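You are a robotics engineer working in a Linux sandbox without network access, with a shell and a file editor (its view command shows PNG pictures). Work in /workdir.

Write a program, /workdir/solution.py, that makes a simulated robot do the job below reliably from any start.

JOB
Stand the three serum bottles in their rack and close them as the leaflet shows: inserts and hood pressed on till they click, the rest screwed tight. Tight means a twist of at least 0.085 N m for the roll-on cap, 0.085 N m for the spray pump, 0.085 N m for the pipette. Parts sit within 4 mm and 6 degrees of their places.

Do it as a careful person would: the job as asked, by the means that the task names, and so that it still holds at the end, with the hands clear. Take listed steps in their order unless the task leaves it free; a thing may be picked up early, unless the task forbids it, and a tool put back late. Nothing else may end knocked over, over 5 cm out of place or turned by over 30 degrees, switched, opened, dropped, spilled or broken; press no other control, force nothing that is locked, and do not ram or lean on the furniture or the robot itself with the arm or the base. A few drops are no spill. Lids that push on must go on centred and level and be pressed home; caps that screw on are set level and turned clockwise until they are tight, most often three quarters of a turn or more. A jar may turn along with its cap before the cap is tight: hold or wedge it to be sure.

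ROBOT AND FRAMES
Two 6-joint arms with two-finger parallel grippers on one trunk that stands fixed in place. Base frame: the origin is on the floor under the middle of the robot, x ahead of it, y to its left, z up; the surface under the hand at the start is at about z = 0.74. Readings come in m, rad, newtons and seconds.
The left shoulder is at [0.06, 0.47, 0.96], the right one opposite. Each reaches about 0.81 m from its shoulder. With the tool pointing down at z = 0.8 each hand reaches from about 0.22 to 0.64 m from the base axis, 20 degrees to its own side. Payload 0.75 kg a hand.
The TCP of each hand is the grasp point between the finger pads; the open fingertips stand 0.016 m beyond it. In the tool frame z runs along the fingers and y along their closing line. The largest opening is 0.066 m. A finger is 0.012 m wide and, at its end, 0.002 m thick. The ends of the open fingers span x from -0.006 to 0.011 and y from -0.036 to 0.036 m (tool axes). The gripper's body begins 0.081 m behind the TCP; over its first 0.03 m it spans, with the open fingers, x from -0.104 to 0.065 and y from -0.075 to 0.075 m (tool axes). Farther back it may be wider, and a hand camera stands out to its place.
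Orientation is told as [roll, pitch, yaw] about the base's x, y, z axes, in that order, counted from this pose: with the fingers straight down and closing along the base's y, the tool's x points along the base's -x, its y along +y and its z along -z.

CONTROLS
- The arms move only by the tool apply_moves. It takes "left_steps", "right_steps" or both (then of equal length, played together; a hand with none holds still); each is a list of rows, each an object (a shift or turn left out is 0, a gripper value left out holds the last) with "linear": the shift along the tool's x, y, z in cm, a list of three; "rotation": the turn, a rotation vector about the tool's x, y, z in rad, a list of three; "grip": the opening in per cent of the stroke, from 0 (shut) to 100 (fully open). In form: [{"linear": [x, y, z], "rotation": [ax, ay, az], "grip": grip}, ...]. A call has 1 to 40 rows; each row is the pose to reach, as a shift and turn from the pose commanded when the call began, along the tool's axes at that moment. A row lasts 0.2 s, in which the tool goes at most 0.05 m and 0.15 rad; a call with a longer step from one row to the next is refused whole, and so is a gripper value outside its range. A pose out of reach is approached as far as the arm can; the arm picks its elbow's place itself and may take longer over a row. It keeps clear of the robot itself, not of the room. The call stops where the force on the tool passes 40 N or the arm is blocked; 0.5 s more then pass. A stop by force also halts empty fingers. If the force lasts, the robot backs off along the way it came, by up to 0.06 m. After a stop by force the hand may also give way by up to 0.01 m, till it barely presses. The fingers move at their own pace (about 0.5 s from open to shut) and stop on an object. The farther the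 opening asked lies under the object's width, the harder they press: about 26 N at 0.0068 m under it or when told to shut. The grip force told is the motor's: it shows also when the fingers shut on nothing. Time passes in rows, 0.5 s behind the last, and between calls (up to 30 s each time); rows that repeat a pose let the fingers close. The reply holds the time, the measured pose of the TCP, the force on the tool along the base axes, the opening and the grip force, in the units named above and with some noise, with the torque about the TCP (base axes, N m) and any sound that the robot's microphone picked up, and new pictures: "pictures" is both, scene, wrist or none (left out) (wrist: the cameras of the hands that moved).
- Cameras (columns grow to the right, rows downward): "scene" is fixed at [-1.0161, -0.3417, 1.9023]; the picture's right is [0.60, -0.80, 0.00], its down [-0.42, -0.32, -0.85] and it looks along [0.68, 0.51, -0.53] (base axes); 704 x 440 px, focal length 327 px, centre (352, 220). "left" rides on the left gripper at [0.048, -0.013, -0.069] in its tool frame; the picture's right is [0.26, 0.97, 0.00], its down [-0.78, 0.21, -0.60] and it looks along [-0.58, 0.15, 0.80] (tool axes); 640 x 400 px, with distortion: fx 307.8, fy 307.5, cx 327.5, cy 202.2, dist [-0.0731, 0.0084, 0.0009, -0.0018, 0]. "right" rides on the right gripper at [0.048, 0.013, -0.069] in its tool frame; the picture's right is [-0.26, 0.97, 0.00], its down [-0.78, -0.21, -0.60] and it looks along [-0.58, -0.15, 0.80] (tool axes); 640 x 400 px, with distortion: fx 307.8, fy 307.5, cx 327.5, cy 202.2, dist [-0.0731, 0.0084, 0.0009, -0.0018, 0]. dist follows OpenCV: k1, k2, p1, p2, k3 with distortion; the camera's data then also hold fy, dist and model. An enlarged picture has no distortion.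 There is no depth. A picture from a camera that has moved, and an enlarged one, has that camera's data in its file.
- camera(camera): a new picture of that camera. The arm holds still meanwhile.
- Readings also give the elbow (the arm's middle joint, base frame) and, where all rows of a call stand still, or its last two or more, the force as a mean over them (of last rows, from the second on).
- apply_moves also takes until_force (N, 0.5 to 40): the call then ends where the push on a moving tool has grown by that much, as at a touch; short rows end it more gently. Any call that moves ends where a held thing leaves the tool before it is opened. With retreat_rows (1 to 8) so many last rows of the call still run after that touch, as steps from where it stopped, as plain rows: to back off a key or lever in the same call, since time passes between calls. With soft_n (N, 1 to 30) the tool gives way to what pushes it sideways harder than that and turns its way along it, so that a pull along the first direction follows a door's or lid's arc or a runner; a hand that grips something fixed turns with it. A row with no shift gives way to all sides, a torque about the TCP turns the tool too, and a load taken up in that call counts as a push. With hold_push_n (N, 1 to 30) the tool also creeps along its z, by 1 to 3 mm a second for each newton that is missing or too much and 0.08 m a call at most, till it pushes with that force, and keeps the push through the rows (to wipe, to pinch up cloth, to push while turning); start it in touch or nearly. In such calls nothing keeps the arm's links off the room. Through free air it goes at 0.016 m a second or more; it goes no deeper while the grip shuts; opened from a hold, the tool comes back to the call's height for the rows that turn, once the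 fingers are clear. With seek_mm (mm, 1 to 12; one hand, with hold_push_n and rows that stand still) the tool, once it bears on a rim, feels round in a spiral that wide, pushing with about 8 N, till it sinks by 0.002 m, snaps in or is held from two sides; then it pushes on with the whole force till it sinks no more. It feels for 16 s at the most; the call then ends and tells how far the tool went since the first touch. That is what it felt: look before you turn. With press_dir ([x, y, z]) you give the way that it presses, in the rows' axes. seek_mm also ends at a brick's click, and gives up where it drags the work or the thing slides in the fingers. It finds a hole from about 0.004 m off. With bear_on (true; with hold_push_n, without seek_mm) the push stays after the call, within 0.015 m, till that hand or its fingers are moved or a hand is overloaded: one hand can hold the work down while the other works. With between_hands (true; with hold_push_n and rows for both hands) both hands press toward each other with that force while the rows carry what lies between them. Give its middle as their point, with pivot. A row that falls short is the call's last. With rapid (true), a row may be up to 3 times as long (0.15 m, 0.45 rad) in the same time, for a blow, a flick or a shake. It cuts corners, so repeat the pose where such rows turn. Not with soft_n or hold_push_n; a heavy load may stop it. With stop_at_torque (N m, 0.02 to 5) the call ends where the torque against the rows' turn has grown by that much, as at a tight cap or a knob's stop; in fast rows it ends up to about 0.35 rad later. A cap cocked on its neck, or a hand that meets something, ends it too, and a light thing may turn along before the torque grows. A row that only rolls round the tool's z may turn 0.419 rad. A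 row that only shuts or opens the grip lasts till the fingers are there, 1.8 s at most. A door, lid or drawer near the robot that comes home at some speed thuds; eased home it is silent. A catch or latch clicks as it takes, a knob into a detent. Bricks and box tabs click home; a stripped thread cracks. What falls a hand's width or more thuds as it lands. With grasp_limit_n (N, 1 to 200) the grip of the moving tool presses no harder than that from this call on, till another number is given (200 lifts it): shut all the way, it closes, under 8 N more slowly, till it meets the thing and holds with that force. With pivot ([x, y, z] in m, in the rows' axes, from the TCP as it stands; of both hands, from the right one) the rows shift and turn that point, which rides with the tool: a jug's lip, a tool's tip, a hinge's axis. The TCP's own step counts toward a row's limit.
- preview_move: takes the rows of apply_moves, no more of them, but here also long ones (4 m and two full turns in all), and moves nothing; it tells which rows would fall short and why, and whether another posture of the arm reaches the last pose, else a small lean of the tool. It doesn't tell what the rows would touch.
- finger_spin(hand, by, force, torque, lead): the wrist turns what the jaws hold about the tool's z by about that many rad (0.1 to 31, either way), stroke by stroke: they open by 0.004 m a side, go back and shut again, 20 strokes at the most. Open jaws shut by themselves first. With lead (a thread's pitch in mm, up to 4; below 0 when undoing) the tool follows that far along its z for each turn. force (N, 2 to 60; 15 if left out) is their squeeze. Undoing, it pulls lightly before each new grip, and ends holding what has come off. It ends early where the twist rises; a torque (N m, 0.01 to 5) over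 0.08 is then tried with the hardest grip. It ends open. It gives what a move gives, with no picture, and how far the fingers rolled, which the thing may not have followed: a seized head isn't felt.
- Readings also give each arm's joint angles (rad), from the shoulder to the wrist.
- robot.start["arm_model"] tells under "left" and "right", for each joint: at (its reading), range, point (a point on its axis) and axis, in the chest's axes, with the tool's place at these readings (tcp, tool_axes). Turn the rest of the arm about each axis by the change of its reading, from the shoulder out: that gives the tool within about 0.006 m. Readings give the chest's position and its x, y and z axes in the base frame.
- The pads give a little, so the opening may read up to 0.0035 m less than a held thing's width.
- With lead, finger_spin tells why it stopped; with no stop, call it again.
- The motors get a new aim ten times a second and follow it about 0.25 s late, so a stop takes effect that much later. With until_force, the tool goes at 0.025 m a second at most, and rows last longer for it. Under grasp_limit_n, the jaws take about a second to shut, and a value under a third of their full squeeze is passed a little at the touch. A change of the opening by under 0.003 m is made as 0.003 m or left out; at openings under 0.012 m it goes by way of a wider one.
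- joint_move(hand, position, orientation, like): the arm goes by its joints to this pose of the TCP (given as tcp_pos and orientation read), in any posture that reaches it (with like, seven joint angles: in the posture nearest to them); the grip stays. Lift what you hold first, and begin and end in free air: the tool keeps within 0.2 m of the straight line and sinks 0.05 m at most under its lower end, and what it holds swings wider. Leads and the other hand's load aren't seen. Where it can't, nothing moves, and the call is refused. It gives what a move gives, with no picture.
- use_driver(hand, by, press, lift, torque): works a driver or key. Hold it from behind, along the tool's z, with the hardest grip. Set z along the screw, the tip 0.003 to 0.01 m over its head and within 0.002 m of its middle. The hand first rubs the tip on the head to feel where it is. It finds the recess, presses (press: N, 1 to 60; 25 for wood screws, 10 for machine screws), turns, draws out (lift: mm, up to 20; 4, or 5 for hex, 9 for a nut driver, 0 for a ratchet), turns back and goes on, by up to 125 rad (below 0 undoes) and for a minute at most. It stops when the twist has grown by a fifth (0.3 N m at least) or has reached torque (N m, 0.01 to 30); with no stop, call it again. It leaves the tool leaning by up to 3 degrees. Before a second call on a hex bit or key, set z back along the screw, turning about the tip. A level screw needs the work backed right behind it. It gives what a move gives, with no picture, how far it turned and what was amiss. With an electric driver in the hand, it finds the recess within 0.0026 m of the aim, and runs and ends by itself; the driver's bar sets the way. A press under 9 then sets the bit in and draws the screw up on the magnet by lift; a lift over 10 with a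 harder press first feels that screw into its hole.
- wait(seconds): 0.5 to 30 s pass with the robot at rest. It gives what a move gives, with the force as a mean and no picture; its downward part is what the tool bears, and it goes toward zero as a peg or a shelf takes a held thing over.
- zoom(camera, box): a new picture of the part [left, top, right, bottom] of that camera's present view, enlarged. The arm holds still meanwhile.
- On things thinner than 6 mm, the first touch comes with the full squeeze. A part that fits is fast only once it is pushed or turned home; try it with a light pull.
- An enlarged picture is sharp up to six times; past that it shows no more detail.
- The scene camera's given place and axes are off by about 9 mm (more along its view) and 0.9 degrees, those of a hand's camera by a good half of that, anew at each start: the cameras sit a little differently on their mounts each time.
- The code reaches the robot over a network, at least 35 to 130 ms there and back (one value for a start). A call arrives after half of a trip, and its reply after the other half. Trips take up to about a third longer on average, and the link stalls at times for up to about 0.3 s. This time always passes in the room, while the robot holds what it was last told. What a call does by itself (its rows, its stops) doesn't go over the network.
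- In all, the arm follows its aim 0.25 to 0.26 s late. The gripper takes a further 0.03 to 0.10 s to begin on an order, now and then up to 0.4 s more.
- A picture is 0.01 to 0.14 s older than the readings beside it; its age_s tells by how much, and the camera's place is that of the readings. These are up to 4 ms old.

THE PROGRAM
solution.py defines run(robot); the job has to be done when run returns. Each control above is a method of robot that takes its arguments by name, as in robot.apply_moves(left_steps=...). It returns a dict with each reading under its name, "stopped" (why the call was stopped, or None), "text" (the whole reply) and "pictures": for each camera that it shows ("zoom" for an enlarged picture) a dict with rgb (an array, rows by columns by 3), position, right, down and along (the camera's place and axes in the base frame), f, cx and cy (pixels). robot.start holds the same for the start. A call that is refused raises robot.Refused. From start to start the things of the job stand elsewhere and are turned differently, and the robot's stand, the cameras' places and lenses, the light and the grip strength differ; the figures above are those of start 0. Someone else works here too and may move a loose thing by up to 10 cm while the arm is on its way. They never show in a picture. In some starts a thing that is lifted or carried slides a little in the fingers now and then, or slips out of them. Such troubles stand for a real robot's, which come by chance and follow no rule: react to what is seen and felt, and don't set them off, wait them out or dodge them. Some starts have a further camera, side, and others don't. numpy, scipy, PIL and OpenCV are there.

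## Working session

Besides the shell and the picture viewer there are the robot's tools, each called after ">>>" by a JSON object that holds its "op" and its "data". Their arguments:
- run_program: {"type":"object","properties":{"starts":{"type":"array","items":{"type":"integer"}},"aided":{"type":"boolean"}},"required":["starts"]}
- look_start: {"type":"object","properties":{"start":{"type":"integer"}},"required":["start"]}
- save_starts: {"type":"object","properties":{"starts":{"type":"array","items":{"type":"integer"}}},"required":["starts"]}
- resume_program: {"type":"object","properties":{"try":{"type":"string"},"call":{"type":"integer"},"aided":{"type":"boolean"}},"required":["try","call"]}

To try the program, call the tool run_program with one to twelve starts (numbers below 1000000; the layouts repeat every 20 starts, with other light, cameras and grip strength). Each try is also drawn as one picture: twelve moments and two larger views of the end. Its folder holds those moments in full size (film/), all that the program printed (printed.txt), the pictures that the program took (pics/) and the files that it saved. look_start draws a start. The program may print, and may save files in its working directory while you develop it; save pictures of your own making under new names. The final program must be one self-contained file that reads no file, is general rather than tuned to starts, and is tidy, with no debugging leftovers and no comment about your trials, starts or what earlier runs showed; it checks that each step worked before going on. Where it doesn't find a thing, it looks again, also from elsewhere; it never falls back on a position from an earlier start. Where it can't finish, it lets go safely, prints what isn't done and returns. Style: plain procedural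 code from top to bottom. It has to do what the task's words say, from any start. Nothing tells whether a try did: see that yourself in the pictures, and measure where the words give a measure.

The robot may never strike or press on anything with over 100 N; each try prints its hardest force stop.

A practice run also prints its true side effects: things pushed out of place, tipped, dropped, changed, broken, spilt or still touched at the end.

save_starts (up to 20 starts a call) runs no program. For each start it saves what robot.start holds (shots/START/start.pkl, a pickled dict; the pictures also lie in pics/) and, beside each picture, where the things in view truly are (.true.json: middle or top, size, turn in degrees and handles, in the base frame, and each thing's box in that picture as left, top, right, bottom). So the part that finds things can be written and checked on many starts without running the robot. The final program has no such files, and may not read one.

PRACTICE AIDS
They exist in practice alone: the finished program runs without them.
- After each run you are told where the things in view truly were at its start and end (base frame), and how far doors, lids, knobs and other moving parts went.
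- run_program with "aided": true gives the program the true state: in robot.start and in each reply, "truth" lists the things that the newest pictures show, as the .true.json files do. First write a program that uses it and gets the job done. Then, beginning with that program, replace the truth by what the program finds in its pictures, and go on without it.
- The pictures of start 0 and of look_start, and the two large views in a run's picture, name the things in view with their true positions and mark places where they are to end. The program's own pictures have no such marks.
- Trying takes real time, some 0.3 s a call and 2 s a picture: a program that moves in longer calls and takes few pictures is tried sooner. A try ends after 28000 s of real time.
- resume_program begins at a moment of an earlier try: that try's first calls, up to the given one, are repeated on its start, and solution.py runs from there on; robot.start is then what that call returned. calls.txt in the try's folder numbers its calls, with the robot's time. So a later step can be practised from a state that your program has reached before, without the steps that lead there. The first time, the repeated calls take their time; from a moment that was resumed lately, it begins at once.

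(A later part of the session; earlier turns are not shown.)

```bash
cd /workdir && wc -l src/*.py dev/*.py && cat build.py
```

```text
   314 src/a_core.py
   427 src/b_vision.py
   257 src/c_motion.py
    95 src/d_calibrate.py
   218 src/e_find.py
   191 src/f_handle.py
   294 src/g_steps.py
   191 src/h_close.py
    14 dev/L.py
    57 dev/S.py
    16 dev/a1.py
     7 dev/a2.py
    14 dev/a3.py
    20 dev/a4.py
    32 dev/a5.py
    19 dev/a6.py
    26 dev/a7.py
    21 dev/a8.py
    11 dev/a9.py
    40 dev/b1.py
    17 dev/b2.py
    34 dev/base0.py
    16 dev/c1.py
    11 dev/c2.py
    12 dev/c3.py
     6 dev/c4.py
     6 dev/c5.py
    53 dev/c6.py
    16 dev/c7.py
     8 dev/c8.py
     4 dev/e1.py
    28 dev/e2.py
    16 dev/e3.py
    10 dev/e4.py
    10 dev/e5.py
     7 dev/e6.py
     6 dev/e7.py
    14 dev/e8.py
    11 dev/e9.py
     8 dev/fake.py
     4 dev/full.py
    18 dev/g1.py
    15 dev/g2.py
    13 dev/g3.py
    11 dev/g4.py
    18 dev/g5.py
     9 dev/g6.py
    29 dev/g7.py
     9 dev/g8.py
    19 dev/kin0.py
    38 dev/logger.py
    19 dev/p1.py
    16 dev/p2.py
    11 dev/p3.py
    67 dev/vis0.py
    23 dev/xp.py
    30 dev/xq.py
  2906 total
import sys,glob
parts=[open(f).read() for f in sorted(glob.glob('/workdir/src/[a-y]_*.py'))]
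src=''.join(parts)
for f in sys.argv[1:]: src+='\n\n'+open('/workdir/dev/'+f).read()
open('/workdir/solution.py','w').write(src)
```

```bash
cd /workdir && cat src/a_core.py src/b_vision.py
```

```text
"""Stands three serum bottles in their rack and closes them as the leaflet shows.

The arms are first calibrated on the rack. Every thing is then found and
measured by fitting its model to the hand cameras' pictures, and every step is
checked by eye or by feel before the next one begins.
"""
import cv2
import numpy as np
from scipy import ndimage
from scipy.optimize import least_squares
from scipy.spatial.transform import Rotation

MM = 0.001
UP = np.array([0.0, 0.0, 1.0])
HANDS = ('right', 'left')
SIDE = {'right': 1, 'left': -1}
TOOL_DOWN = np.diag([-1.0, 1.0, -1.0])
UPPER_ARM = np.array([0.06, 0.0, 0.3])
FOREARM = 0.3
WRIST_TO_TCP = 0.1997
STROKE = 0.066
JOINT_LOW = np.array([-3.0, -1.75, 0.3, -2.9, -1.75, -3.03])
JOINT_HIGH = np.array([3.0, 1.21, 2.9, 2.9, 2.12, 3.03])
STIFFNESS = np.array([43.0, 265.0, 227.0, 10.4, 37.0, 10.4])   # N m per rad

LINK = {}    # the robot, its latest readings and what it has heard
ARM = {}     # per hand: command, friction and calibration
WORLD = {}   # the table's height and the map of what stands on it
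THINGS = {}  # name -> pose (4 x 4) of the things that lie or stand somewhere


class Trouble(Exception):
    """A step has not gone as it should."""


# ---------------------------------------------------------------- geometry

def unit(v):
    return v / np.maximum(np.linalg.norm(v, axis=-1, keepdims=True), 1e-12)


def rot(vector):
    return cv2.Rodrigues(np.asarray(vector, float))[0]


def rotvec(matrix):
    return Rotation.from_matrix(matrix).as_rotvec()


def rot_y(a):
    c, s = np.cos(a), np.sin(a)
    return np.array([[c, 0, s], [0, 1, 0], [-s, 0, c]])


def rot_z(a):
    c, s = np.cos(a), np.sin(a)
    return np.array([[c, -s, 0], [s, c, 0], [0, 0, 1]])


def frame(turn=np.eye(3), place=(0, 0, 0)):
    pose = np.eye(4)
    pose[:3, :3], pose[:3, 3] = turn, place
    return pose


def inverse(pose):
    return frame(pose[:3, :3].T, -pose[:3, :3].T @ pose[:3, 3])


def carry(pose, points):
    return np.asarray(points) @ pose[:3, :3].T + pose[:3, 3]


def shifted(pose, shift):
    return frame(pose[:3, :3], pose[:3, 3] + shift)


def nudged(pose, step):
    """The pose after a shift and a turn about its own origin, both in the outer axes."""
    return frame(rot(step[3:]) @ pose[:3, :3], pose[:3, 3] + step[:3])


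def gap(goal, pose):
    """The step that takes pose to goal."""
    return np.r_[goal[:3, 3] - pose[:3, 3], rotvec(goal[:3, :3] @ pose[:3, :3].T)]


def angle(a, b):
    return np.arctan2(np.linalg.norm(np.cross(a, b)), np.dot(a, b))


def heading(vector):
    return np.arctan2(vector[1], vector[0])


def turn_onto(a, b):
    """The least turn that takes direction a to direction b."""
    return rot(unit(np.cross(a, b)) * angle(a, b))


# -------------------------------------------------------------- kinematics

def chain(hand, q):
    """The elbow, the wrist and the tool's pose at these joint angles."""
    waist = rot_z(q[0])
    fore = waist @ rot_y(q[1] + q[2])
    turn = fore @ rot_z(q[3]) @ rot_y(q[4]) @ rot_z(q[5])
    elbow = ARM[hand]['shoulder'] + waist @ rot_y(q[1]) @ UPPER_ARM
    wrist = elbow + fore[:, 2] * FOREARM
    return elbow, wrist, frame(turn, wrist + turn[:, 2] * WRIST_TO_TCP)


def forward(hand, q):
    return chain(hand, q)[2]


def jacobian(hand, q):
    elbow, wrist, tool = chain(hand, q)
    side = rot_z(q[0])[:, 1]
    fore = rot_z(q[0]) @ rot_y(q[1] + q[2]) @ rot_z(q[3])
    axes = np.array([UP, side, side, fore[:, 2], fore[:, 1], tool[:3, 2]])
    points = np.array([ARM[hand]['shoulder']] * 2 + [elbow] + [wrist] * 3)
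    return np.vstack([np.cross(axes, tool[:3, 3] - points).T, axes.T])


def postures(hand, pose):
    """Both wrist postures that give this tool pose, whatever the joints' ranges."""
    w = pose[:3, 3] - pose[:3, 2] * WRIST_TO_TCP - ARM[hand]['shoulder']
    upper, offset = np.linalg.norm(UPPER_ARM), np.arctan2(UPPER_ARM[0], UPPER_ARM[2])
    cosine = (w @ w - upper ** 2 - FOREARM ** 2) / (2 * upper * FOREARM)
    if abs(cosine) > 1:
        return []
    bend = np.arccos(cosine)
    lean = (np.arctan2(np.hypot(w[0], w[1]), w[2]) - offset
            - np.arctan2(FOREARM * np.sin(bend), upper + FOREARM * np.cos(bend)))
    m = (rot_z(heading(w)) @ rot_y(lean + bend + offset)).T @ pose[:3, :3]
    return [np.array([heading(w), lean, bend + offset, np.arctan2(s * m[1, 2], s * m[0, 2]),
                      s * np.arccos(np.clip(m[2, 2], -1, 1)), np.arctan2(s * m[2, 1], -s * m[2, 0])])
            for s in (1, -1)]


def in_range(q):
    return bool(np.all(q > JOINT_LOW) and np.all(q < JOINT_HIGH))


def solve(hand, pose, like):
    """The joint readings, nearest to like, at which the tool truly has this pose."""
    options = [q - ARM[hand]['offset'] for q in postures(hand, pose)]
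    return min(options, key=lambda q: np.abs(q - like).sum()) if options else None


def true_tool(hand, q=None):
    return forward(hand, (ARM[hand]['q'] if q is None else q) + ARM[hand]['offset'])


def true_camera(hand, q=None):
    return true_tool(hand, q) @ ARM[hand]['mount']


def drawn_mount(hand):
    """The hand camera's pose in the tool frame, as the robot's data sheet gives it."""
    s = SIDE[hand]
    u, _, v = np.linalg.svd([[-0.256 * s, -0.7758, -0.5767], [0.9667, -0.2054 * s, -0.1527 * s],
                             [0.0, -0.5966, 0.8025]])
    return frame(u @ v, (0.048, 0.0128 * s, -0.0695))


# ---------------------------------------------------------------- the robot

def take_readings(reply):
    LINK['reply'] = reply
    for hand in HANDS:
        arm, s = ARM[hand], SIDE[hand]
        q = np.array(reply[hand + '_joint angles'])[[0, 1, 3, 4, 5, 6]] * [s, 1, 1, s, 1, s]
        turn = Rotation.from_euler('xyz', reply[hand + '_orientation']).as_matrix() @ TOOL_DOWN
        weights = np.array([1, 1, 1, 0.2, 0.2, 0.2]) / 0.0001
        jac = jacobian(hand, q) * weights[:, None]
        miss = gap(frame(turn, reply[hand + '_tcp_pos']), forward(hand, q)) * weights
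        arm['q'] = q + np.linalg.solve(jac.T @ jac + np.eye(6) / 0.001 ** 2, jac.T @ miss)
        arm['width'] = reply[hand + '_grip_width']
        arm['force'] = np.array(reply.get(hand + '_mean force', reply[hand + '_ft_force']))  # debug


def call(name, **arguments):
    try:
        reply = getattr(LINK['robot'], name)(**arguments)
    except LINK['robot'].Refused as refusal:
        raise Trouble('the robot refused %s: %s' % (name, refusal))
    if 'right_tcp_pos' in reply:
        take_readings(reply)
    LINK['heard'] += ' ' + str(reply.get('heard') or '')
    return reply


def connect(robot):
    for store in (LINK, ARM, WORLD, THINGS):
        store.clear()
    LINK.update(robot=robot, heard='')
    WORLD.update(table=0.74, placed=[], last_seen={}, chance=np.random.default_rng(1),
                 heights=np.full(MAP_SIZE[::-1], 0.24, np.float32),
                 empty=np.zeros((len(MAP_LEVELS), *MAP_SIZE[::-1]), np.uint8))
    for hand in HANDS:
        shoulder = np.add(robot.start['chest position'], robot.start['arm_model'][hand]['point'][1])
        ARM[hand] = dict(shoulder=shoulder, offset=np.zeros(6), mount=drawn_mount(hand), command=None,
                         sag=np.array([0, -12, -8, 0, 0, 0]) * 0.001,
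                         drag=np.array([3, 13, 7, 2.5, 2.5, 3]) * 0.001,
                         doubt=np.tile(np.diag([0.006, 0.002]) ** 2, (6, 1, 1)),
                         finger_margin=0.1, held=None)
    take_readings(robot.start)


def anchor(hand):
    """Makes the arm's command known again, by ordering the pose that it stands in."""
    arm, s = ARM[hand], SIDE[hand]
    q = arm['q'] + arm['sag']
    pose = forward(hand, q)
    like = np.insert(q * [s, 1, 1, s, 1, s], 2, 0)
    call('joint_move', hand=hand, position=pose[:3, 3].tolist(), like=like.tolist(),
         orientation=Rotation.from_matrix(pose[:3, :3] @ TOOL_DOWN).as_euler('xyz').tolist())
    arm['command'] = q


def play(hand, commands, opening=None, **options):
    """Sends joint commands as rows, and returns the last reply."""
    arm, short = ARM[hand], []
    for a, b in zip([arm['command']] + commands, commands):
        step = gap(forward(hand, b), forward(hand, a))
        count = 1 + int(max(np.linalg.norm(step[:3]) / 0.042, np.linalg.norm(step[3:]) / 0.135))
        short += [a + (b - a) * k / count for k in range(1, count + 1)]
    for first in range(0, len(short), 40):
        batch = short[first:first + 40]
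        back = inverse(forward(hand, arm['command']))
        steps = [back @ forward(hand, q) for q in batch]
        rows = [{'linear': (s[:3, 3] * 100).tolist(), 'rotation': rotvec(s[:3, :3]).tolist()} for s in steps]
        if opening is not None:
            rows[0]['grip'] = float(np.clip(opening / STROKE * 100, 0, 100))
        reply = call('apply_moves', **{hand + '_steps': rows}, **options)
        arm['command'] = arm['q'].copy() if reply['stopped'] else batch[-1]
        if arm['held'] and arm['width'] < arm['held_width'] - 5 * MM:
            name, arm['held'] = arm['held'], None
            WORLD['last_seen'][name] = true_tool(hand)[:2, 3]
            raise Trouble('the %s has slipped out of the fingers' % name)
        if reply['stopped']:
            note('stopped', reply['stopped'])
            break
        if 'out of reach' in reply['text']:
            anchor(hand)
            raise Trouble('the %s arm could not go where it was sent' % hand)
    return reply


def learn_friction(hand, goal, way, moved):
    """Updates how far each joint sags and trails, from where it has come to rest."""
    arm = ARM[hand]
    for j in range(6):
        doubt = arm['doubt'][j]
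        doubt[0, 0] += (0.02 * np.abs(moved[1:5]).max()) ** 2 + 0.0007 ** 2
        if abs(way[j]) > 0.9:
            h = np.array([1, way[j]])
            gain = doubt @ h / (h @ doubt @ h + 0.003 ** 2)
            miss = np.clip(goal[j] - arm['q'][j], -0.02, 0.02)
            arm['sag'][j] += gain[0] * miss
            arm['drag'][j] = np.clip(arm['drag'][j] + gain[1] * miss, 0.001, 0.025)
            arm['doubt'][j] = doubt - np.outer(gain, h @ doubt)


def follow(hand, path, push=None, **options):
    """Moves along joint readings, leading each joint by its sag and its friction.

    With push the tool is in touch, and the joints are led further to bear straight down with that force.
    """
    arm = ARM[hand]
    begin, way, commands = arm['q'], np.zeros(6), []
    lead = arm['sag'] - (push or 0) * jacobian(hand, begin)[2] / STIFFNESS
    for before, q in zip([begin] + list(path), path):
        way = np.clip(way + (q - before) / 0.0015, -1, 1)
        commands.append(q + lead + arm['drag'] * way)
    reply = play(hand, commands + [commands[-1], path[-1] + lead], **options)
    if push is None and not reply['stopped']:
        learn_friction(hand, path[-1], way, path[-1] - begin)
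    return reply


def joint_path(hand, start, goal, pace=1.0):
    """A straight way in the joints that begins and ends gently."""
    count = 1
    while True:
        shares = (1 - np.cos(np.linspace(0, np.pi, count + 1))) / 2
        path = [start + (goal - start) * u for u in shares]
        poses = [forward(hand, q) for q in path]
        steps = np.array([gap(b, a) for a, b in zip(poses, poses[1:])])
        excess = max(np.linalg.norm(steps[:, :3], axis=1).max() / 0.03,
                     np.linalg.norm(steps[:, 3:], axis=1).max() / 0.11) / pace
        if excess <= 1:
            return path[1:]
        count = max(count + 1, int(count * excess))


def line_path(hand, start, goal, step=0.008):
    """A straight way of the tool from these joint readings to a true pose, or None."""
    pose = true_tool(hand, start)
    whole = gap(goal, pose)
    count = int(max(np.linalg.norm(whole[:3]) / step, np.linalg.norm(whole[3:]) / 0.06)) + 1
    path = [start]
    for k in range(1, count + 1):
        q = solve(hand, nudged(pose, whole * k / count), path[-1])
        if q is None or np.abs(q - path[-1]).max() > 0.3:
            return None
        path.append(q)
    return path[1:]


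def set_fingers(hand, opening, **options):
    return play(hand, [ARM[hand]['command']] * 3, opening, **options)


# ------------------------------------------------------------------ shapes

def loft(rings, bore=(), creases=(), glass=0, stretch=0):
    """A solid given by rings (height, half width[, corner radius]) in mm, from the bottom up.

    bore lists further circles (height, radius, facing) that show from above or below, and creases
    the rings whose whole edge shows. Up to the height glass it is clear; stretch lengthens it along x.
    """
    rings = np.array([(r[0], r[1], r[-1]) for r in rings], float) * MM
    around = (np.arange(48) + 0.5) * 2 * np.pi / 48
    spokes = np.c_[np.cos(around), np.sin(around)]
    mesh = np.array([np.c_[spokes * corner + np.sign(spokes) * (half - corner + np.array([stretch * MM, 0])),
                           np.full(48, z)] for z, half, corner in rings])
    after = np.roll(mesh, -1, axis=1)
    normals = unit(np.cross(after[1:] - mesh[:-1], mesh[1:] - after[:-1]))
    return dict(rings=rings, mesh=mesh, normals=normals, creases=creases, glass=glass * MM, stretch=stretch * MM,
                height=rings[-1, 0], radius=rings[:, 1].max(), middle=UP * (rings[-1, 0] + glass * MM) / 2,
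                bore=np.array(bore, float).reshape(-1, 3) * [MM, MM, 1])


def depth_in(shape, points):
    """How far these points, given in the shape's frame, lie inside it."""
    z, half, corner = shape['rings'].T
    z = z + np.arange(len(z)) * 1e-9
    half, corner = np.interp(points[..., 2], z, half), np.interp(points[..., 2], z, corner)
    a, b = np.abs(points[..., 0]) - half - shape['stretch'] + corner, np.abs(points[..., 1]) - half + corner
    sideways = corner - np.hypot(np.maximum(a, 0), np.maximum(b, 0)) - np.minimum(np.maximum(a, b), 0)
    return np.minimum(sideways, np.minimum(points[..., 2] - z[0], z[-1] - points[..., 2]))


def hidden_by(shape, eye, points):
    """Which points the shape hides from the eye; all in the shape's frame."""
    along = np.r_[0.4, 0.8, 1.4, 2.2, np.arange(3, 30, 1.5), np.arange(30, 110, 3)] * MM
    rays = points[:, None] + unit(eye - points)[:, None] * along[:, None]
    return (depth_in(shape, rays) > 0.15 * MM).any(axis=1)


def shape_edges(shape, eye):
    """Points on the edges that show from the eye, and the edges' directions there."""
    mesh = shape['mesh']
    after = np.roll(mesh, -1, axis=1)
    facing = np.sum(shape['normals'] * (eye - mesh[:-1]), axis=2) > 0
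    before = np.roll(facing, 1, axis=1)
    upright = facing != before
    starts, ends = [mesh[:-1][upright]], [mesh[1:][upright]]
    below = np.vstack([np.full(mesh.shape[1], eye[2] < 0), facing])
    above = np.vstack([facing, np.full(mesh.shape[1], eye[2] > shape['height'])])
    level = (above != below) | np.isin(np.arange(len(mesh)), shape['creases'])[:, None] & above
    starts.append(mesh[level])
    ends.append(after[level])
    around = np.linspace(0, 2 * np.pi, 49)
< truncated lines 368-457 >
..., axis=2))[:, 1:-1] / 2
    a, b, c = slope[:, :-2], slope[:, 1:-1], slope[:, 2:]
    places = steps[3:-3] + np.clip(0.25 * (a - c) / np.minimum(a - 2 * b + c, -1e-6), -0.5, 0.5)
    return steps[3:-3], strengths * (b >= a) * (b >= c), places


def nearest_edges(steps, strengths, places):
    """How far along each normal the nearest clear edge lies, and how strong it is."""
    best = (np.minimum(strengths, 0.25) * np.exp(-(steps / steps[-1]) ** 2)).argmax(axis=1)
    return places[np.arange(len(best)), best], strengths[np.arange(len(best)), best]


def pixel_rates(picture, points, normals):
    """How fast each edge moves along its normal as its point moves in the camera's frame."""
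    across = normals * picture['lens'][[0, 1], [0, 1]] / points[:, 2:]
    return np.c_[across, -np.sum(across * points[:, :2], axis=1) / points[:, 2]]


# Sections of a finger: z, lowest x, highest x and thickness, in the tool frame.
FINGER = np.array([(-81, -20, 20, 22), (-60, -29, 28, 22), (-45, -24, 29, 22), (-35, -20.5, 20, 21),
                   (-12, -12, 14.2, 14.7), (16, -2.2, 8.6, 2.3)]) * MM
FINGER_LINES = np.array([[(-2.14, 0.09, 14), (-16.28, 4.06, -25)], [(0.5, -0.04, 16), (7.5, -0.04, 15.94)],
                         [(8.71, 2.82, 14), (13.94, 14.15, -12)]]) * MM


def finger_corners(width, side):
    return np.array([[(x, side * (width / 2 + y), z) for x in (low, high) for y in (0, thick)]
                     for z, low, high, thick in FINGER])


def finger_mask(picture):
    """Per pixel: 0 clear of the fingers, 1 near their outline, 2 well inside it."""
    arm = ARM[picture['hand']]
    if picture.get('finger_margin') != arm['finger_margin']:
        mask = np.zeros(picture['image'].shape[:2], np.uint8)
        for side in (-1, 1):
            pixels = project(picture, carry(inverse(arm['mount']), finger_corners(picture['width'], side)[1:]))
            for pair in zip(pixels, pixels[1:]):
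                cv2.fillConvexPoly(mask, cv2.convexHull(np.clip(np.vstack(pair), -2e4, 2e4).astype(np.int32)), 1)
        margin = arm['finger_margin'] * picture['lens'][0, 0]
        outside, inside = (cv2.distanceTransform(m, cv2.DIST_L2, 3) for m in (1 - mask, mask))
        picture.update(fingers=(outside < margin).astype(np.uint8) + (inside > margin), finger_margin=arm['finger_margin'])
    return picture['fingers']


def behind_finger(picture, points):
    """Which points, given in the camera's frame, a finger hides."""
    shares = np.linspace(0.02, 0.105, 44)[:, None] / np.linalg.norm(points, axis=1)
    rays = carry(ARM[picture['hand']]['mount'], points * np.minimum(shares, 1)[..., None])
    low, high, thick = (np.interp(rays[..., 2], FINGER[:, 0], FINGER[:, k]) for k in (1, 2, 3))
    across = np.abs(rays[..., 1]) - picture['width'] / 2
    return ((rays[..., 2] < FINGER[-1, 0]) & (rays[..., 0] > low) & (rays[..., 0] < high)
            & (across > 0.8 * MM) & (across < thick)).any(axis=0)


def in_view(picture, points, pixels):
    """Which points, given in the camera's frame, show clear of the fingers and the border."""
    height, width = picture['image'].shape[:2]
    inside = (points[:, 2] > 0.02) & (pixels > 6).all(axis=1) & (pixels < (width - 7, height - 7)).all(axis=1)
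    cover = value_at(finger_mask(picture), pixels)
    near = (np.linalg.norm(points, axis=1) < 0.105) & (cover == 2)
    if near.any():
        near[near] = ~behind_finger(picture, points[near])
    return inside & ((cover == 0) | near)


def value_at(image, pixels):
    index = np.clip(pixels + 0.5, 0, np.array(image.shape[1::-1]) - 1).astype(int)
    return image[index[..., 1], index[..., 0]]


def finger_edges(width):
    shares = np.linspace(0, 1, 14)[:, None]
    points, runs = [], []
    for side in (-1, 1):
        for a, b in FINGER_LINES:
            points.append((a + (b - a) * shares + [0, width / 2, 0]) * [1, side, 1])
            runs.append(np.tile(unit(b - a) * [1, side, 1], (len(shares), 1)))
    return np.vstack(points), np.vstack(runs)


# ----------------------------------------------------------------- colours

TABLE, PALE, BLACK, YELLOW, PINK, BROWN, BLUE, OTHER, UNSEEN = range(9)
# log(red / green) and log(blue / green), counted from the table's own colour
HUES = [(TABLE, 0.02, 0.01), (TABLE, -0.05, -0.04), (PALE, 0.18, 0.15), (PALE, 0.2, 0.04), (PALE, 0.08, 0.22),
        (YELLOW, 0.24, -0.36), (YELLOW, 0.3, -0.65), (YELLOW, 0.4, -1.1), (PINK, 0.4, 0.22), (PINK, 0.7, 0.3),
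        (BROWN, 0.38, -0.1), (BROWN, 0.62, -0.28), (BLUE, -0.2, 0.36), (BLUE, -0.6, 0.6), (OTHER, -0.26, -0.42),
        (OTHER, 0.05, -0.3)]


def tints(picture):
    logs = np.log(picture['image'] / np.float32(16) + 6)
    return np.dstack([logs[..., 0] - logs[..., 1], logs[..., 2] - logs[..., 1], logs[..., 1]])


def learn_table_colour(hand, pictures):
    """Takes the commonest colour below the hand for the table's."""
    xs, ys = np.meshgrid(np.arange(0.3, 0.58, 0.004), np.arange(-0.5, 0.2, 0.004))
    places = np.c_[xs.ravel(), ys.ravel(), np.full(xs.size, WORLD['table'])]
    found = []
    for picture in pictures:
        points = carry(inverse(camera_of(picture)), places)
        pixels = project(picture, points)
        found.append(value_at(tints(picture), pixels)[in_view(picture, points, pixels)])
    found = np.vstack(found)
    colour = np.median(found, axis=0)
    for _ in range(5):
        distance = np.linalg.norm((found - colour) * [1, 1, 0.2], axis=1)
        colour = np.median(found[distance <= np.percentile(distance, 50)], axis=0)
    ARM[hand]['table_colour'] = colour.astype(np.float32)


def colours(picture):
    """The colour class of each pixel."""
    if 'colours' not in picture:
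        tint = tints(picture) - ARM[picture['hand']]['table_colour']
        some = tint[::6, ::6][(finger_mask(picture)[::6, ::6] == 0) & (tint[::6, ::6, 2] > -0.8)]
        cast = np.zeros(3, np.float32)
        for radius in (0.13, 0.1, 0.07, 0.05):
            alike = some[np.linalg.norm((some - cast)[:, :2], axis=1) < radius]
            cast = np.median(alike, axis=0) if len(alike) > 200 else cast
        tint -= cast
        distances = [(tint[..., 0] - u) ** 2 + (tint[..., 1] - v) ** 2 for _, u, v in HUES]
        labels = np.array([hue[0] for hue in HUES], np.uint8)[np.argmin(distances, axis=0)]
        labels[(tint[..., 2] < -0.85) & (labels == PALE) | (tint[..., 2] < -1.3) & (labels == TABLE)] = BLACK
        picture['colours'] = labels
    labels = picture['colours'].copy()
    labels[finger_mask(picture) > 0] = UNSEEN
    return labels


def camera_of(picture):
    return true_camera(picture['hand'], picture['q'])


def from_above(picture, image, corner, step, size, outside):
    """The image as it falls on a level plane: rows run along y and columns along x from a corner."""
    to_camera = inverse(camera_of(picture))
    mapping = picture['lens'] @ np.c_[to_camera[:3, :2] * step, carry(to_camera, corner)]
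    view = cv2.warpPerspective(image, mapping, size, flags=cv2.INTER_NEAREST | cv2.WARP_INVERSE_MAP,
                               borderValue=outside)
    view[mapping[2, 0] * np.arange(size[0]) + mapping[2, 1] * np.arange(size[1])[:, None] + mapping[2, 2] < 0.02] = outside
    return view


# ------------------------------------------------------------ fitting models

def compare_edges(picture, camera, pose, points, runs, reach, screens):
    """Compares a model's edges with a picture; screens are the (shape, pose) of things in the way.

    Gives the points that show, how their pixels move as they move, and the edges found near them.
    """
    to_camera = inverse(camera) @ pose
    seen = carry(to_camera, points)
    pixels, normals = edge_normals(picture, seen, runs @ to_camera[:3, :3].T)
    shows = in_view(picture, seen, pixels) if len(points) else np.zeros(0, bool)
    for shape, place in screens:
        if shows.any():
            back = inverse(place)
            shows[shows] = ~screened(shape, carry(back, camera[:3, 3]), carry(back @ pose, points[shows]))
    if shows.sum() < 5:
        return None
    rates = pixel_rates(picture, seen[shows], normals[shows]) @ to_camera[:3, :3]
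    return points[shows], rates, edges_along(picture, pixels[shows], normals[shows], reach)


def screened(shape, eye, points):
    """Which points a shape that stands apart hides from the eye; all in the shape's frame."""
    middle = UP * shape['height'] / 2
    radius = np.linalg.norm([shape['radius'] + shape['stretch'], shape['radius'], middle[2]])
    ways, lengths = unit(points - eye), np.linalg.norm(points - eye, axis=1)
    along = ways @ (middle - eye)
    hit = np.linalg.norm(eye + ways * along[:, None] - middle, axis=1) < radius
    along = np.minimum(along[hit, None] + np.arange(-radius, radius, 3 * MM), lengths[hit, None] - 2 * MM)
    hit[hit] = (depth_in(shape, eye + ways[hit, None] * along[..., None]) > -0.7 * MM).any(axis=1)
    return hit


def boldest_step(sightings, doubts, state):
    """The step, out of many tried, that lays the model on the strongest edges."""
    rates, merits = [], []
    for rate, (steps, strengths, _), _ in sightings:
        merit = ndimage.maximum_filter1d(np.minimum(strengths, 0.12), 1 + 2 * (len(steps) // 24), axis=1)
        merit = cv2.resize(ndimage.gaussian_filter1d(merit, len(steps) / 30, axis=1), (41, len(merit)))
        merits.append(np.pad(merit - merit.mean(axis=1, keepdims=True), ((0, 0), (1, 1)))[::2])
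        rates.append(rate[::2, :6] / steps[-1] * 20)
    rates, merits = np.vstack(rates), np.vstack(merits)
    size = np.minimum(doubts[:6], 12 / (np.sqrt(np.mean(rates ** 2, axis=0)) + 1e-9))
    best = np.zeros(6)
    for share in (1, 0.4, 0.15):
        trials = best + np.r_[np.zeros((1, 6)), WORLD['chance'].normal(size=(500, 6))] * size * share
        scores = merits[np.arange(len(merits)), np.clip(trials @ rates.T + 21.5, 0, 42).astype(int)].mean(axis=1)
        best = trials[np.argmax(scores - 0.0005 * np.sum(((state[:6] + trials) / doubts[:6]) ** 2, axis=1))]
    return np.r_[best, np.zeros(len(state) - 6)]


def closest_step(sightings, doubts, state):
    """The step that lays the model on its nearest edges."""
    rates, misses, weights = [], [], []
    for rate, edges, scale in sightings:
        miss, strength = nearest_edges(*edges)
        noise = max(0.35 * edges[0][-1] - 0.2, 0.15 * MM * scale)
        rates.append(rate / noise)
        misses.append(miss / noise)
        weights.append(np.clip((strength - 0.012) / 0.05, 0, 1) * min(0.5, 60 / len(miss)))
    rates, misses, weights = np.vstack(rates), np.concatenate(misses), np.concatenate(weights)
    step = np.zeros(len(state))
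    for _ in range(6):
        trust = weights / (1 + ((misses - rates @ step) / 2) ** 2) ** 2
        step = np.linalg.solve(rates.T @ (rates * trust[:, None]) + np.diag(doubts ** -2),
                               rates.T @ (trust * misses) - state / doubts ** 2)
    return step


def fit_pose(views, edges_of, pose, spread, centre, bold=(), close=(2, 1.4, 1, 0.7, 0.6), slack=0.5, screens=()):
    """Fits a model's pose to the edges in these (picture, camera pose) views.

    spread tells how far the pose may be off along and about its own axes through centre. bold and
    close tell how far the edges are sought in each round, and slack how far a camera may be off (mm).
    Gives the pose and the share of its edges that were met.
    """
    doubts = np.r_[spread, np.full(3 * len(views), slack * MM)] + 1e-7
    state = np.zeros(len(doubts))
    for reach, stepper in [(r, boldest_step) for r in bold] + [(r, closest_step) for r in close]:
        sightings = []
        for k, (picture, camera) in enumerate(views):
            own = slice(6 + 3 * k, 9 + 3 * k)
            camera = shifted(camera, -pose[:3, :3] @ state[own])
            eye = carry(inverse(pose), camera[:3, 3])
            scale = picture['lens'][0, 0] / np.linalg.norm(eye - centre)
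            found = compare_edges(picture, camera, pose, *edges_of(eye), np.clip(reach * MM * scale, 2, 60), screens)
            if found:
                points, rate, edges = found
                rates = np.zeros((len(points), len(state)))
                rates[:, :3], rates[:, 3:6], rates[:, own] = rate, np.cross(points - centre, rate), rate
                sightings.append((rates, edges, scale))
        if not sightings:
            return pose, 0.0
        step = stepper(sightings, doubts, state)
        state += step
        pose = pose @ frame(rot(step[3:6]), step[:3] + centre - rot(step[3:6]) @ centre)
    met = [(strength > 0.025) & (np.abs(miss) < max(0.8, 0.45 * MM * scale))
           for _, edges, scale in sightings for miss, strength in [nearest_edges(*edges)]]
    return pose, sum(m.sum() for m in met) / max(sum(len(m) for m in met), 30)


def rack_edges(eye):
    return RACK_EDGES[:, :3], RACK_EDGES[:, 3:]


def rack_pattern(turn, step):
    """Weights for the pale plate and its three stripes, as seen from above."""
    span = np.arange(-0.12, 0.1201, step)
    xs, ys = np.meshgrid(span, span)
    x, y = xs * np.cos(turn) + ys * np.sin(turn), ys * np.cos(turn) - xs * np.sin(turn)
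    beyond = np.maximum(np.abs(x) - RACK_LENGTH / 2, np.abs(y) - RACK_WIDTH / 2)
    stripes = [(np.abs(x - at) < 0.021) & (np.abs(y - STRIPE_Y) < 0.005) for at in POCKET_X.values()]
    pockets = np.any([(np.abs(x - at) < 0.016) & (np.abs(y) < 0.016) for at in POCKET_X.values()], axis=0)
    plate, rim = (beyond < 0) & ~np.any(stripes, axis=0) & ~pockets, (beyond > 0.003) & (beyond < 0.018)
    return [(plate / plate.sum() - 0.8 * rim / rim.sum()).astype(np.float32)] + [
        (0.3 * stripe / stripe.sum()).astype(np.float32) for stripe in stripes]


def spot_rack(picture, near=None):
    """The rack's pose as this one picture shows it, and the share of its edges that were met."""
    step, top = 0.003, WORLD['table'] + RACK_HEIGHT
    if near is None:
        corner, size, turns = np.array([0.15, -0.65, top]), (220, 330), np.radians(np.arange(0, 360, 6))
    else:
        corner, size = np.array([near[0, 3] - 0.2, near[1, 3] - 0.2, top]), (134, 134)
        turns = heading(near[:3, 0]) + np.radians(np.arange(-15, 16, 3))
    view = from_above(picture, colours(picture), corner, step, size, UNSEEN)
    layers = [(view == colour).astype(np.float32) for colour in (PALE, YELLOW, PINK, BROWN)]
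    best = (0, None)
    for turn in turns:
        score = sum(cv2.filter2D(layer, -1, weights, borderType=cv2.BORDER_CONSTANT)
                    for layer, weights in zip(layers, rack_pattern(turn, step)))
        row, column = np.unravel_index(score.argmax(), score.shape)
        if score[row, column] > best[0]:
            best = score[row, column], frame(rot_z(turn), corner + [column * step, row * step, -RACK_HEIGHT])
    if best[0] < 0.5:
        return None, 0
    return fit_pose([(picture, camera_of(picture))], rack_edges, best[1], [0.02, 0.02, 0.03, 0.15, 0.15, 0.1],
                    UP * RACK_HEIGHT, close=(8, 6, 5, 4, 3, 2, 1.5, 1, 1), slack=0)
```

```bash
cd /workdir && sed -n 50,150p src/b_vision.py
```

```text
    level = (above != below) | np.isin(np.arange(len(mesh)), shape['creases'])[:, None] & above
    starts.append(mesh[level])
    ends.append(after[level])
    around = np.linspace(0, 2 * np.pi, 49)
    for z, radius, way in shape['bore']:
        if way * unit(eye - z * UP)[2] > 0.25:
            circle = np.c_[radius * np.cos(around), radius * np.sin(around), np.full(49, z)]
            starts.append(circle[:-1])
            ends.append(circle[1:])
    starts, ends = np.vstack(starts), np.vstack(ends)
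    counts = np.diff(np.floor(np.cumsum(np.linalg.norm(ends - starts, axis=1)) / (1.1 * MM)).astype(int), prepend=0)
    index = np.repeat(np.arange(len(starts)), counts)
    share = (np.arange(len(index)) - np.repeat(np.cumsum(counts) - counts, counts) + 0.5) / counts[index]
    points = starts[index] + (ends - starts)[index] * share[:, None]
    seen = ~hidden_by(shape, eye, points) & (points[:, 2] >= shape['glass'])
    return points[seen], unit(ends - starts)[index][seen]


def rectangle(x, y, length, width, spacing):
    corners = np.array([[-1, -1], [1, -1], [1, 1], [-1, 1], [-1, -1]]) * [length / 2, width / 2] + [x, y]
    rows = []
    for a, b in zip(corners, corners[1:]):
        for u in np.linspace(0.12, 0.88, max(2, int(np.linalg.norm(b - a) / spacing))):
            rows.append([*(a + (b - a) * u), RACK_HEIGHT, *unit(b - a), 0])
    return np.array(rows)


RACK_LENGTH, RACK_WIDTH, RACK_HEIGHT = 0.19, 0.076, 0.034
POCKET_WIDTH, POCKET_FLOOR, STRIPE_Y = 0.0332, 0.012, -0.029
POCKET_X = {'lemon': -0.06, 'rose': 0.0, 'turmeric': 0.06}
RACK_EDGES = np.vstack([rectangle(0, 0, RACK_LENGTH, RACK_WIDTH, 0.004)]
                       + [rectangle(x, 0, POCKET_WIDTH, POCKET_WIDTH, 0.003) for x in POCKET_X.values()]
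                       + [rectangle(x, STRIPE_Y, 0.046, 0.008, 0.004) for x in POCKET_X.values()])

BOTTLE = loft([(0, 14.2, 1.8), (0.6, 15.4, 3), (2.2, 16, 3.6), (52.8, 16, 3.6), (54.05, 15.67, 3.27), (54.97, 14.75, 2.35),
               (55.3, 13.5, 1.1), (55.3, 9.12), (71.4, 9.12), (72, 8.5)], bore=[(72, 6.2, 1)])
SHAPES = {
    'rack': loft([(0, 38, 0), (34, 38, 0)], stretch=57),
    'lemon': BOTTLE, 'rose': BOTTLE, 'turmeric': BOTTLE,
    'roller': loft([(0, 5.3), (0.8, 5.95), (8, 5.95), (8, 8.65), (16, 8.65), (19, 6.3), (19, 4.6), (21, 3.6),
                    (22.4, 2.1), (23, 0.3)], creases=(3,)),
    'wiper': loft([(0, 5.3), (0.8, 5.95), (9, 5.95), (9, 8.85), (13, 8.85)], bore=[(13, 6, 1), (0, 3.8, -1)],
                  creases=(4,)),
    'cap': loft([(0, 12.5), (33, 12.5), (34, 11.5)], bore=[(0, 10.2, -1)]),
    'pump': loft([(0, 1.8), (45.5, 1.8), (45.5, 12.55), (63.3, 12.55), (63.9, 12), (63.9, 9.1), (70.7, 9.1),
                  (70.7, 6.9), (84.7, 6.9), (85.5, 6.1)], creases=(2,)),
    'hood': loft([(0, 11.6), (25.3, 11.6), (26.3, 10.6)], bore=[(0, 9.4, -1)], creases=(2,)),
    'pipette': loft([(0, 1.3), (8, 2.8), (46.7, 2.8), (46.7, 12.45), (65.5, 12.45), (66.1, 11.8), (66.1, 5.85),
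                     (74.5, 5.9), (79, 7.3), (88.5, 7.3), (92.3, 5.1), (94.1, 1.5)], glass=46.6),
}
BOTTLES = ('lemon', 'rose', 'turmeric')


# ---------------------------------------------------------------- pictures

def develop(hand, raw):
    """A smoothed picture without distortion, with what is needed to measure in it."""
    lens = np.array([[raw['f'], 0, raw['cx']], [0, raw.get('fy', raw['f']), raw['cy']], [0, 0, 1.0]])
    image = np.ascontiguousarray(raw['rgb']).astype(np.uint16) * 16
    if raw.get('dist') is not None:
        image = cv2.undistort(image, lens, np.array(raw['dist'], float))
    return dict(hand=hand, image=cv2.GaussianBlur(image, (0, 0), 0.8), lens=lens, q=ARM[hand]['q'].copy(),
                width=ARM[hand]['width'])


def project(picture, points):
    """Pixels of points that are given in the camera's frame."""
    lens = picture['lens']
    return points[..., :2] / np.maximum(points[..., 2:], 1e-3) * lens[[0, 1], [0, 1]] + lens[:2, 2]


def sample(image, pixels, outside=0):
    """The image's values at an array (a, b, 2) of pixels."""
    pixels = pixels.astype(np.float32)
    return cv2.remap(image, pixels[..., 0], pixels[..., 1], cv2.INTER_LINEAR,
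                     borderMode=cv2.BORDER_CONSTANT, borderValue=(outside,) * 4)


def edge_normals(picture, points, runs):
    pixels = project(picture, points)
    along = unit(project(picture, points + runs * 1e-4) - pixels)
    return pixels, np.c_[-along[:, 1], along[:, 0]]


def edges_along(picture, pixels, normals, reach):
    """Steps along the normals, and at each the strength of an edge there and its exact place."""
    steps = np.arange(-np.ceil(reach) - 1.5, np.ceil(reach) + 1.6, 0.5)
    along = np.c_[-normals[:, 1], normals[:, 0]]
    profiles = sum(sample(picture['image'], (pixels + k * along)[:, None] + steps[:, None] * normals[:, None])
                   for k in (-1.5, 0, 1.5)) / 48
    slope = np.linalg.norm(profiles[:, 4:] - profiles[:, :-4], axis=2)
    change = np.log(profiles[:, 4:] + 12) - np.log(profiles[:, :-4] + 12)
    light = change.mean(axis=2)
    strengths = np.hypot(light, 2 * np.linalg.norm(change - light[..., None], axis=2))[:, 1:-1] / 2
    a, b, c = slope[:, :-2], slope[:, 1:-1], slope[:, 2:]
    places = steps[3:-3] + np.clip(0.25 * (a - c) / np.minimum(a - 2 * b + c, -1e-6), -0.5, 0.5)
    return steps[3:-3], strengths * (b >= a) * (b >= c), places


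def nearest_edges(steps, strengths, places):
    """How far along each normal the nearest clear edge lies, and how strong it is."""
```

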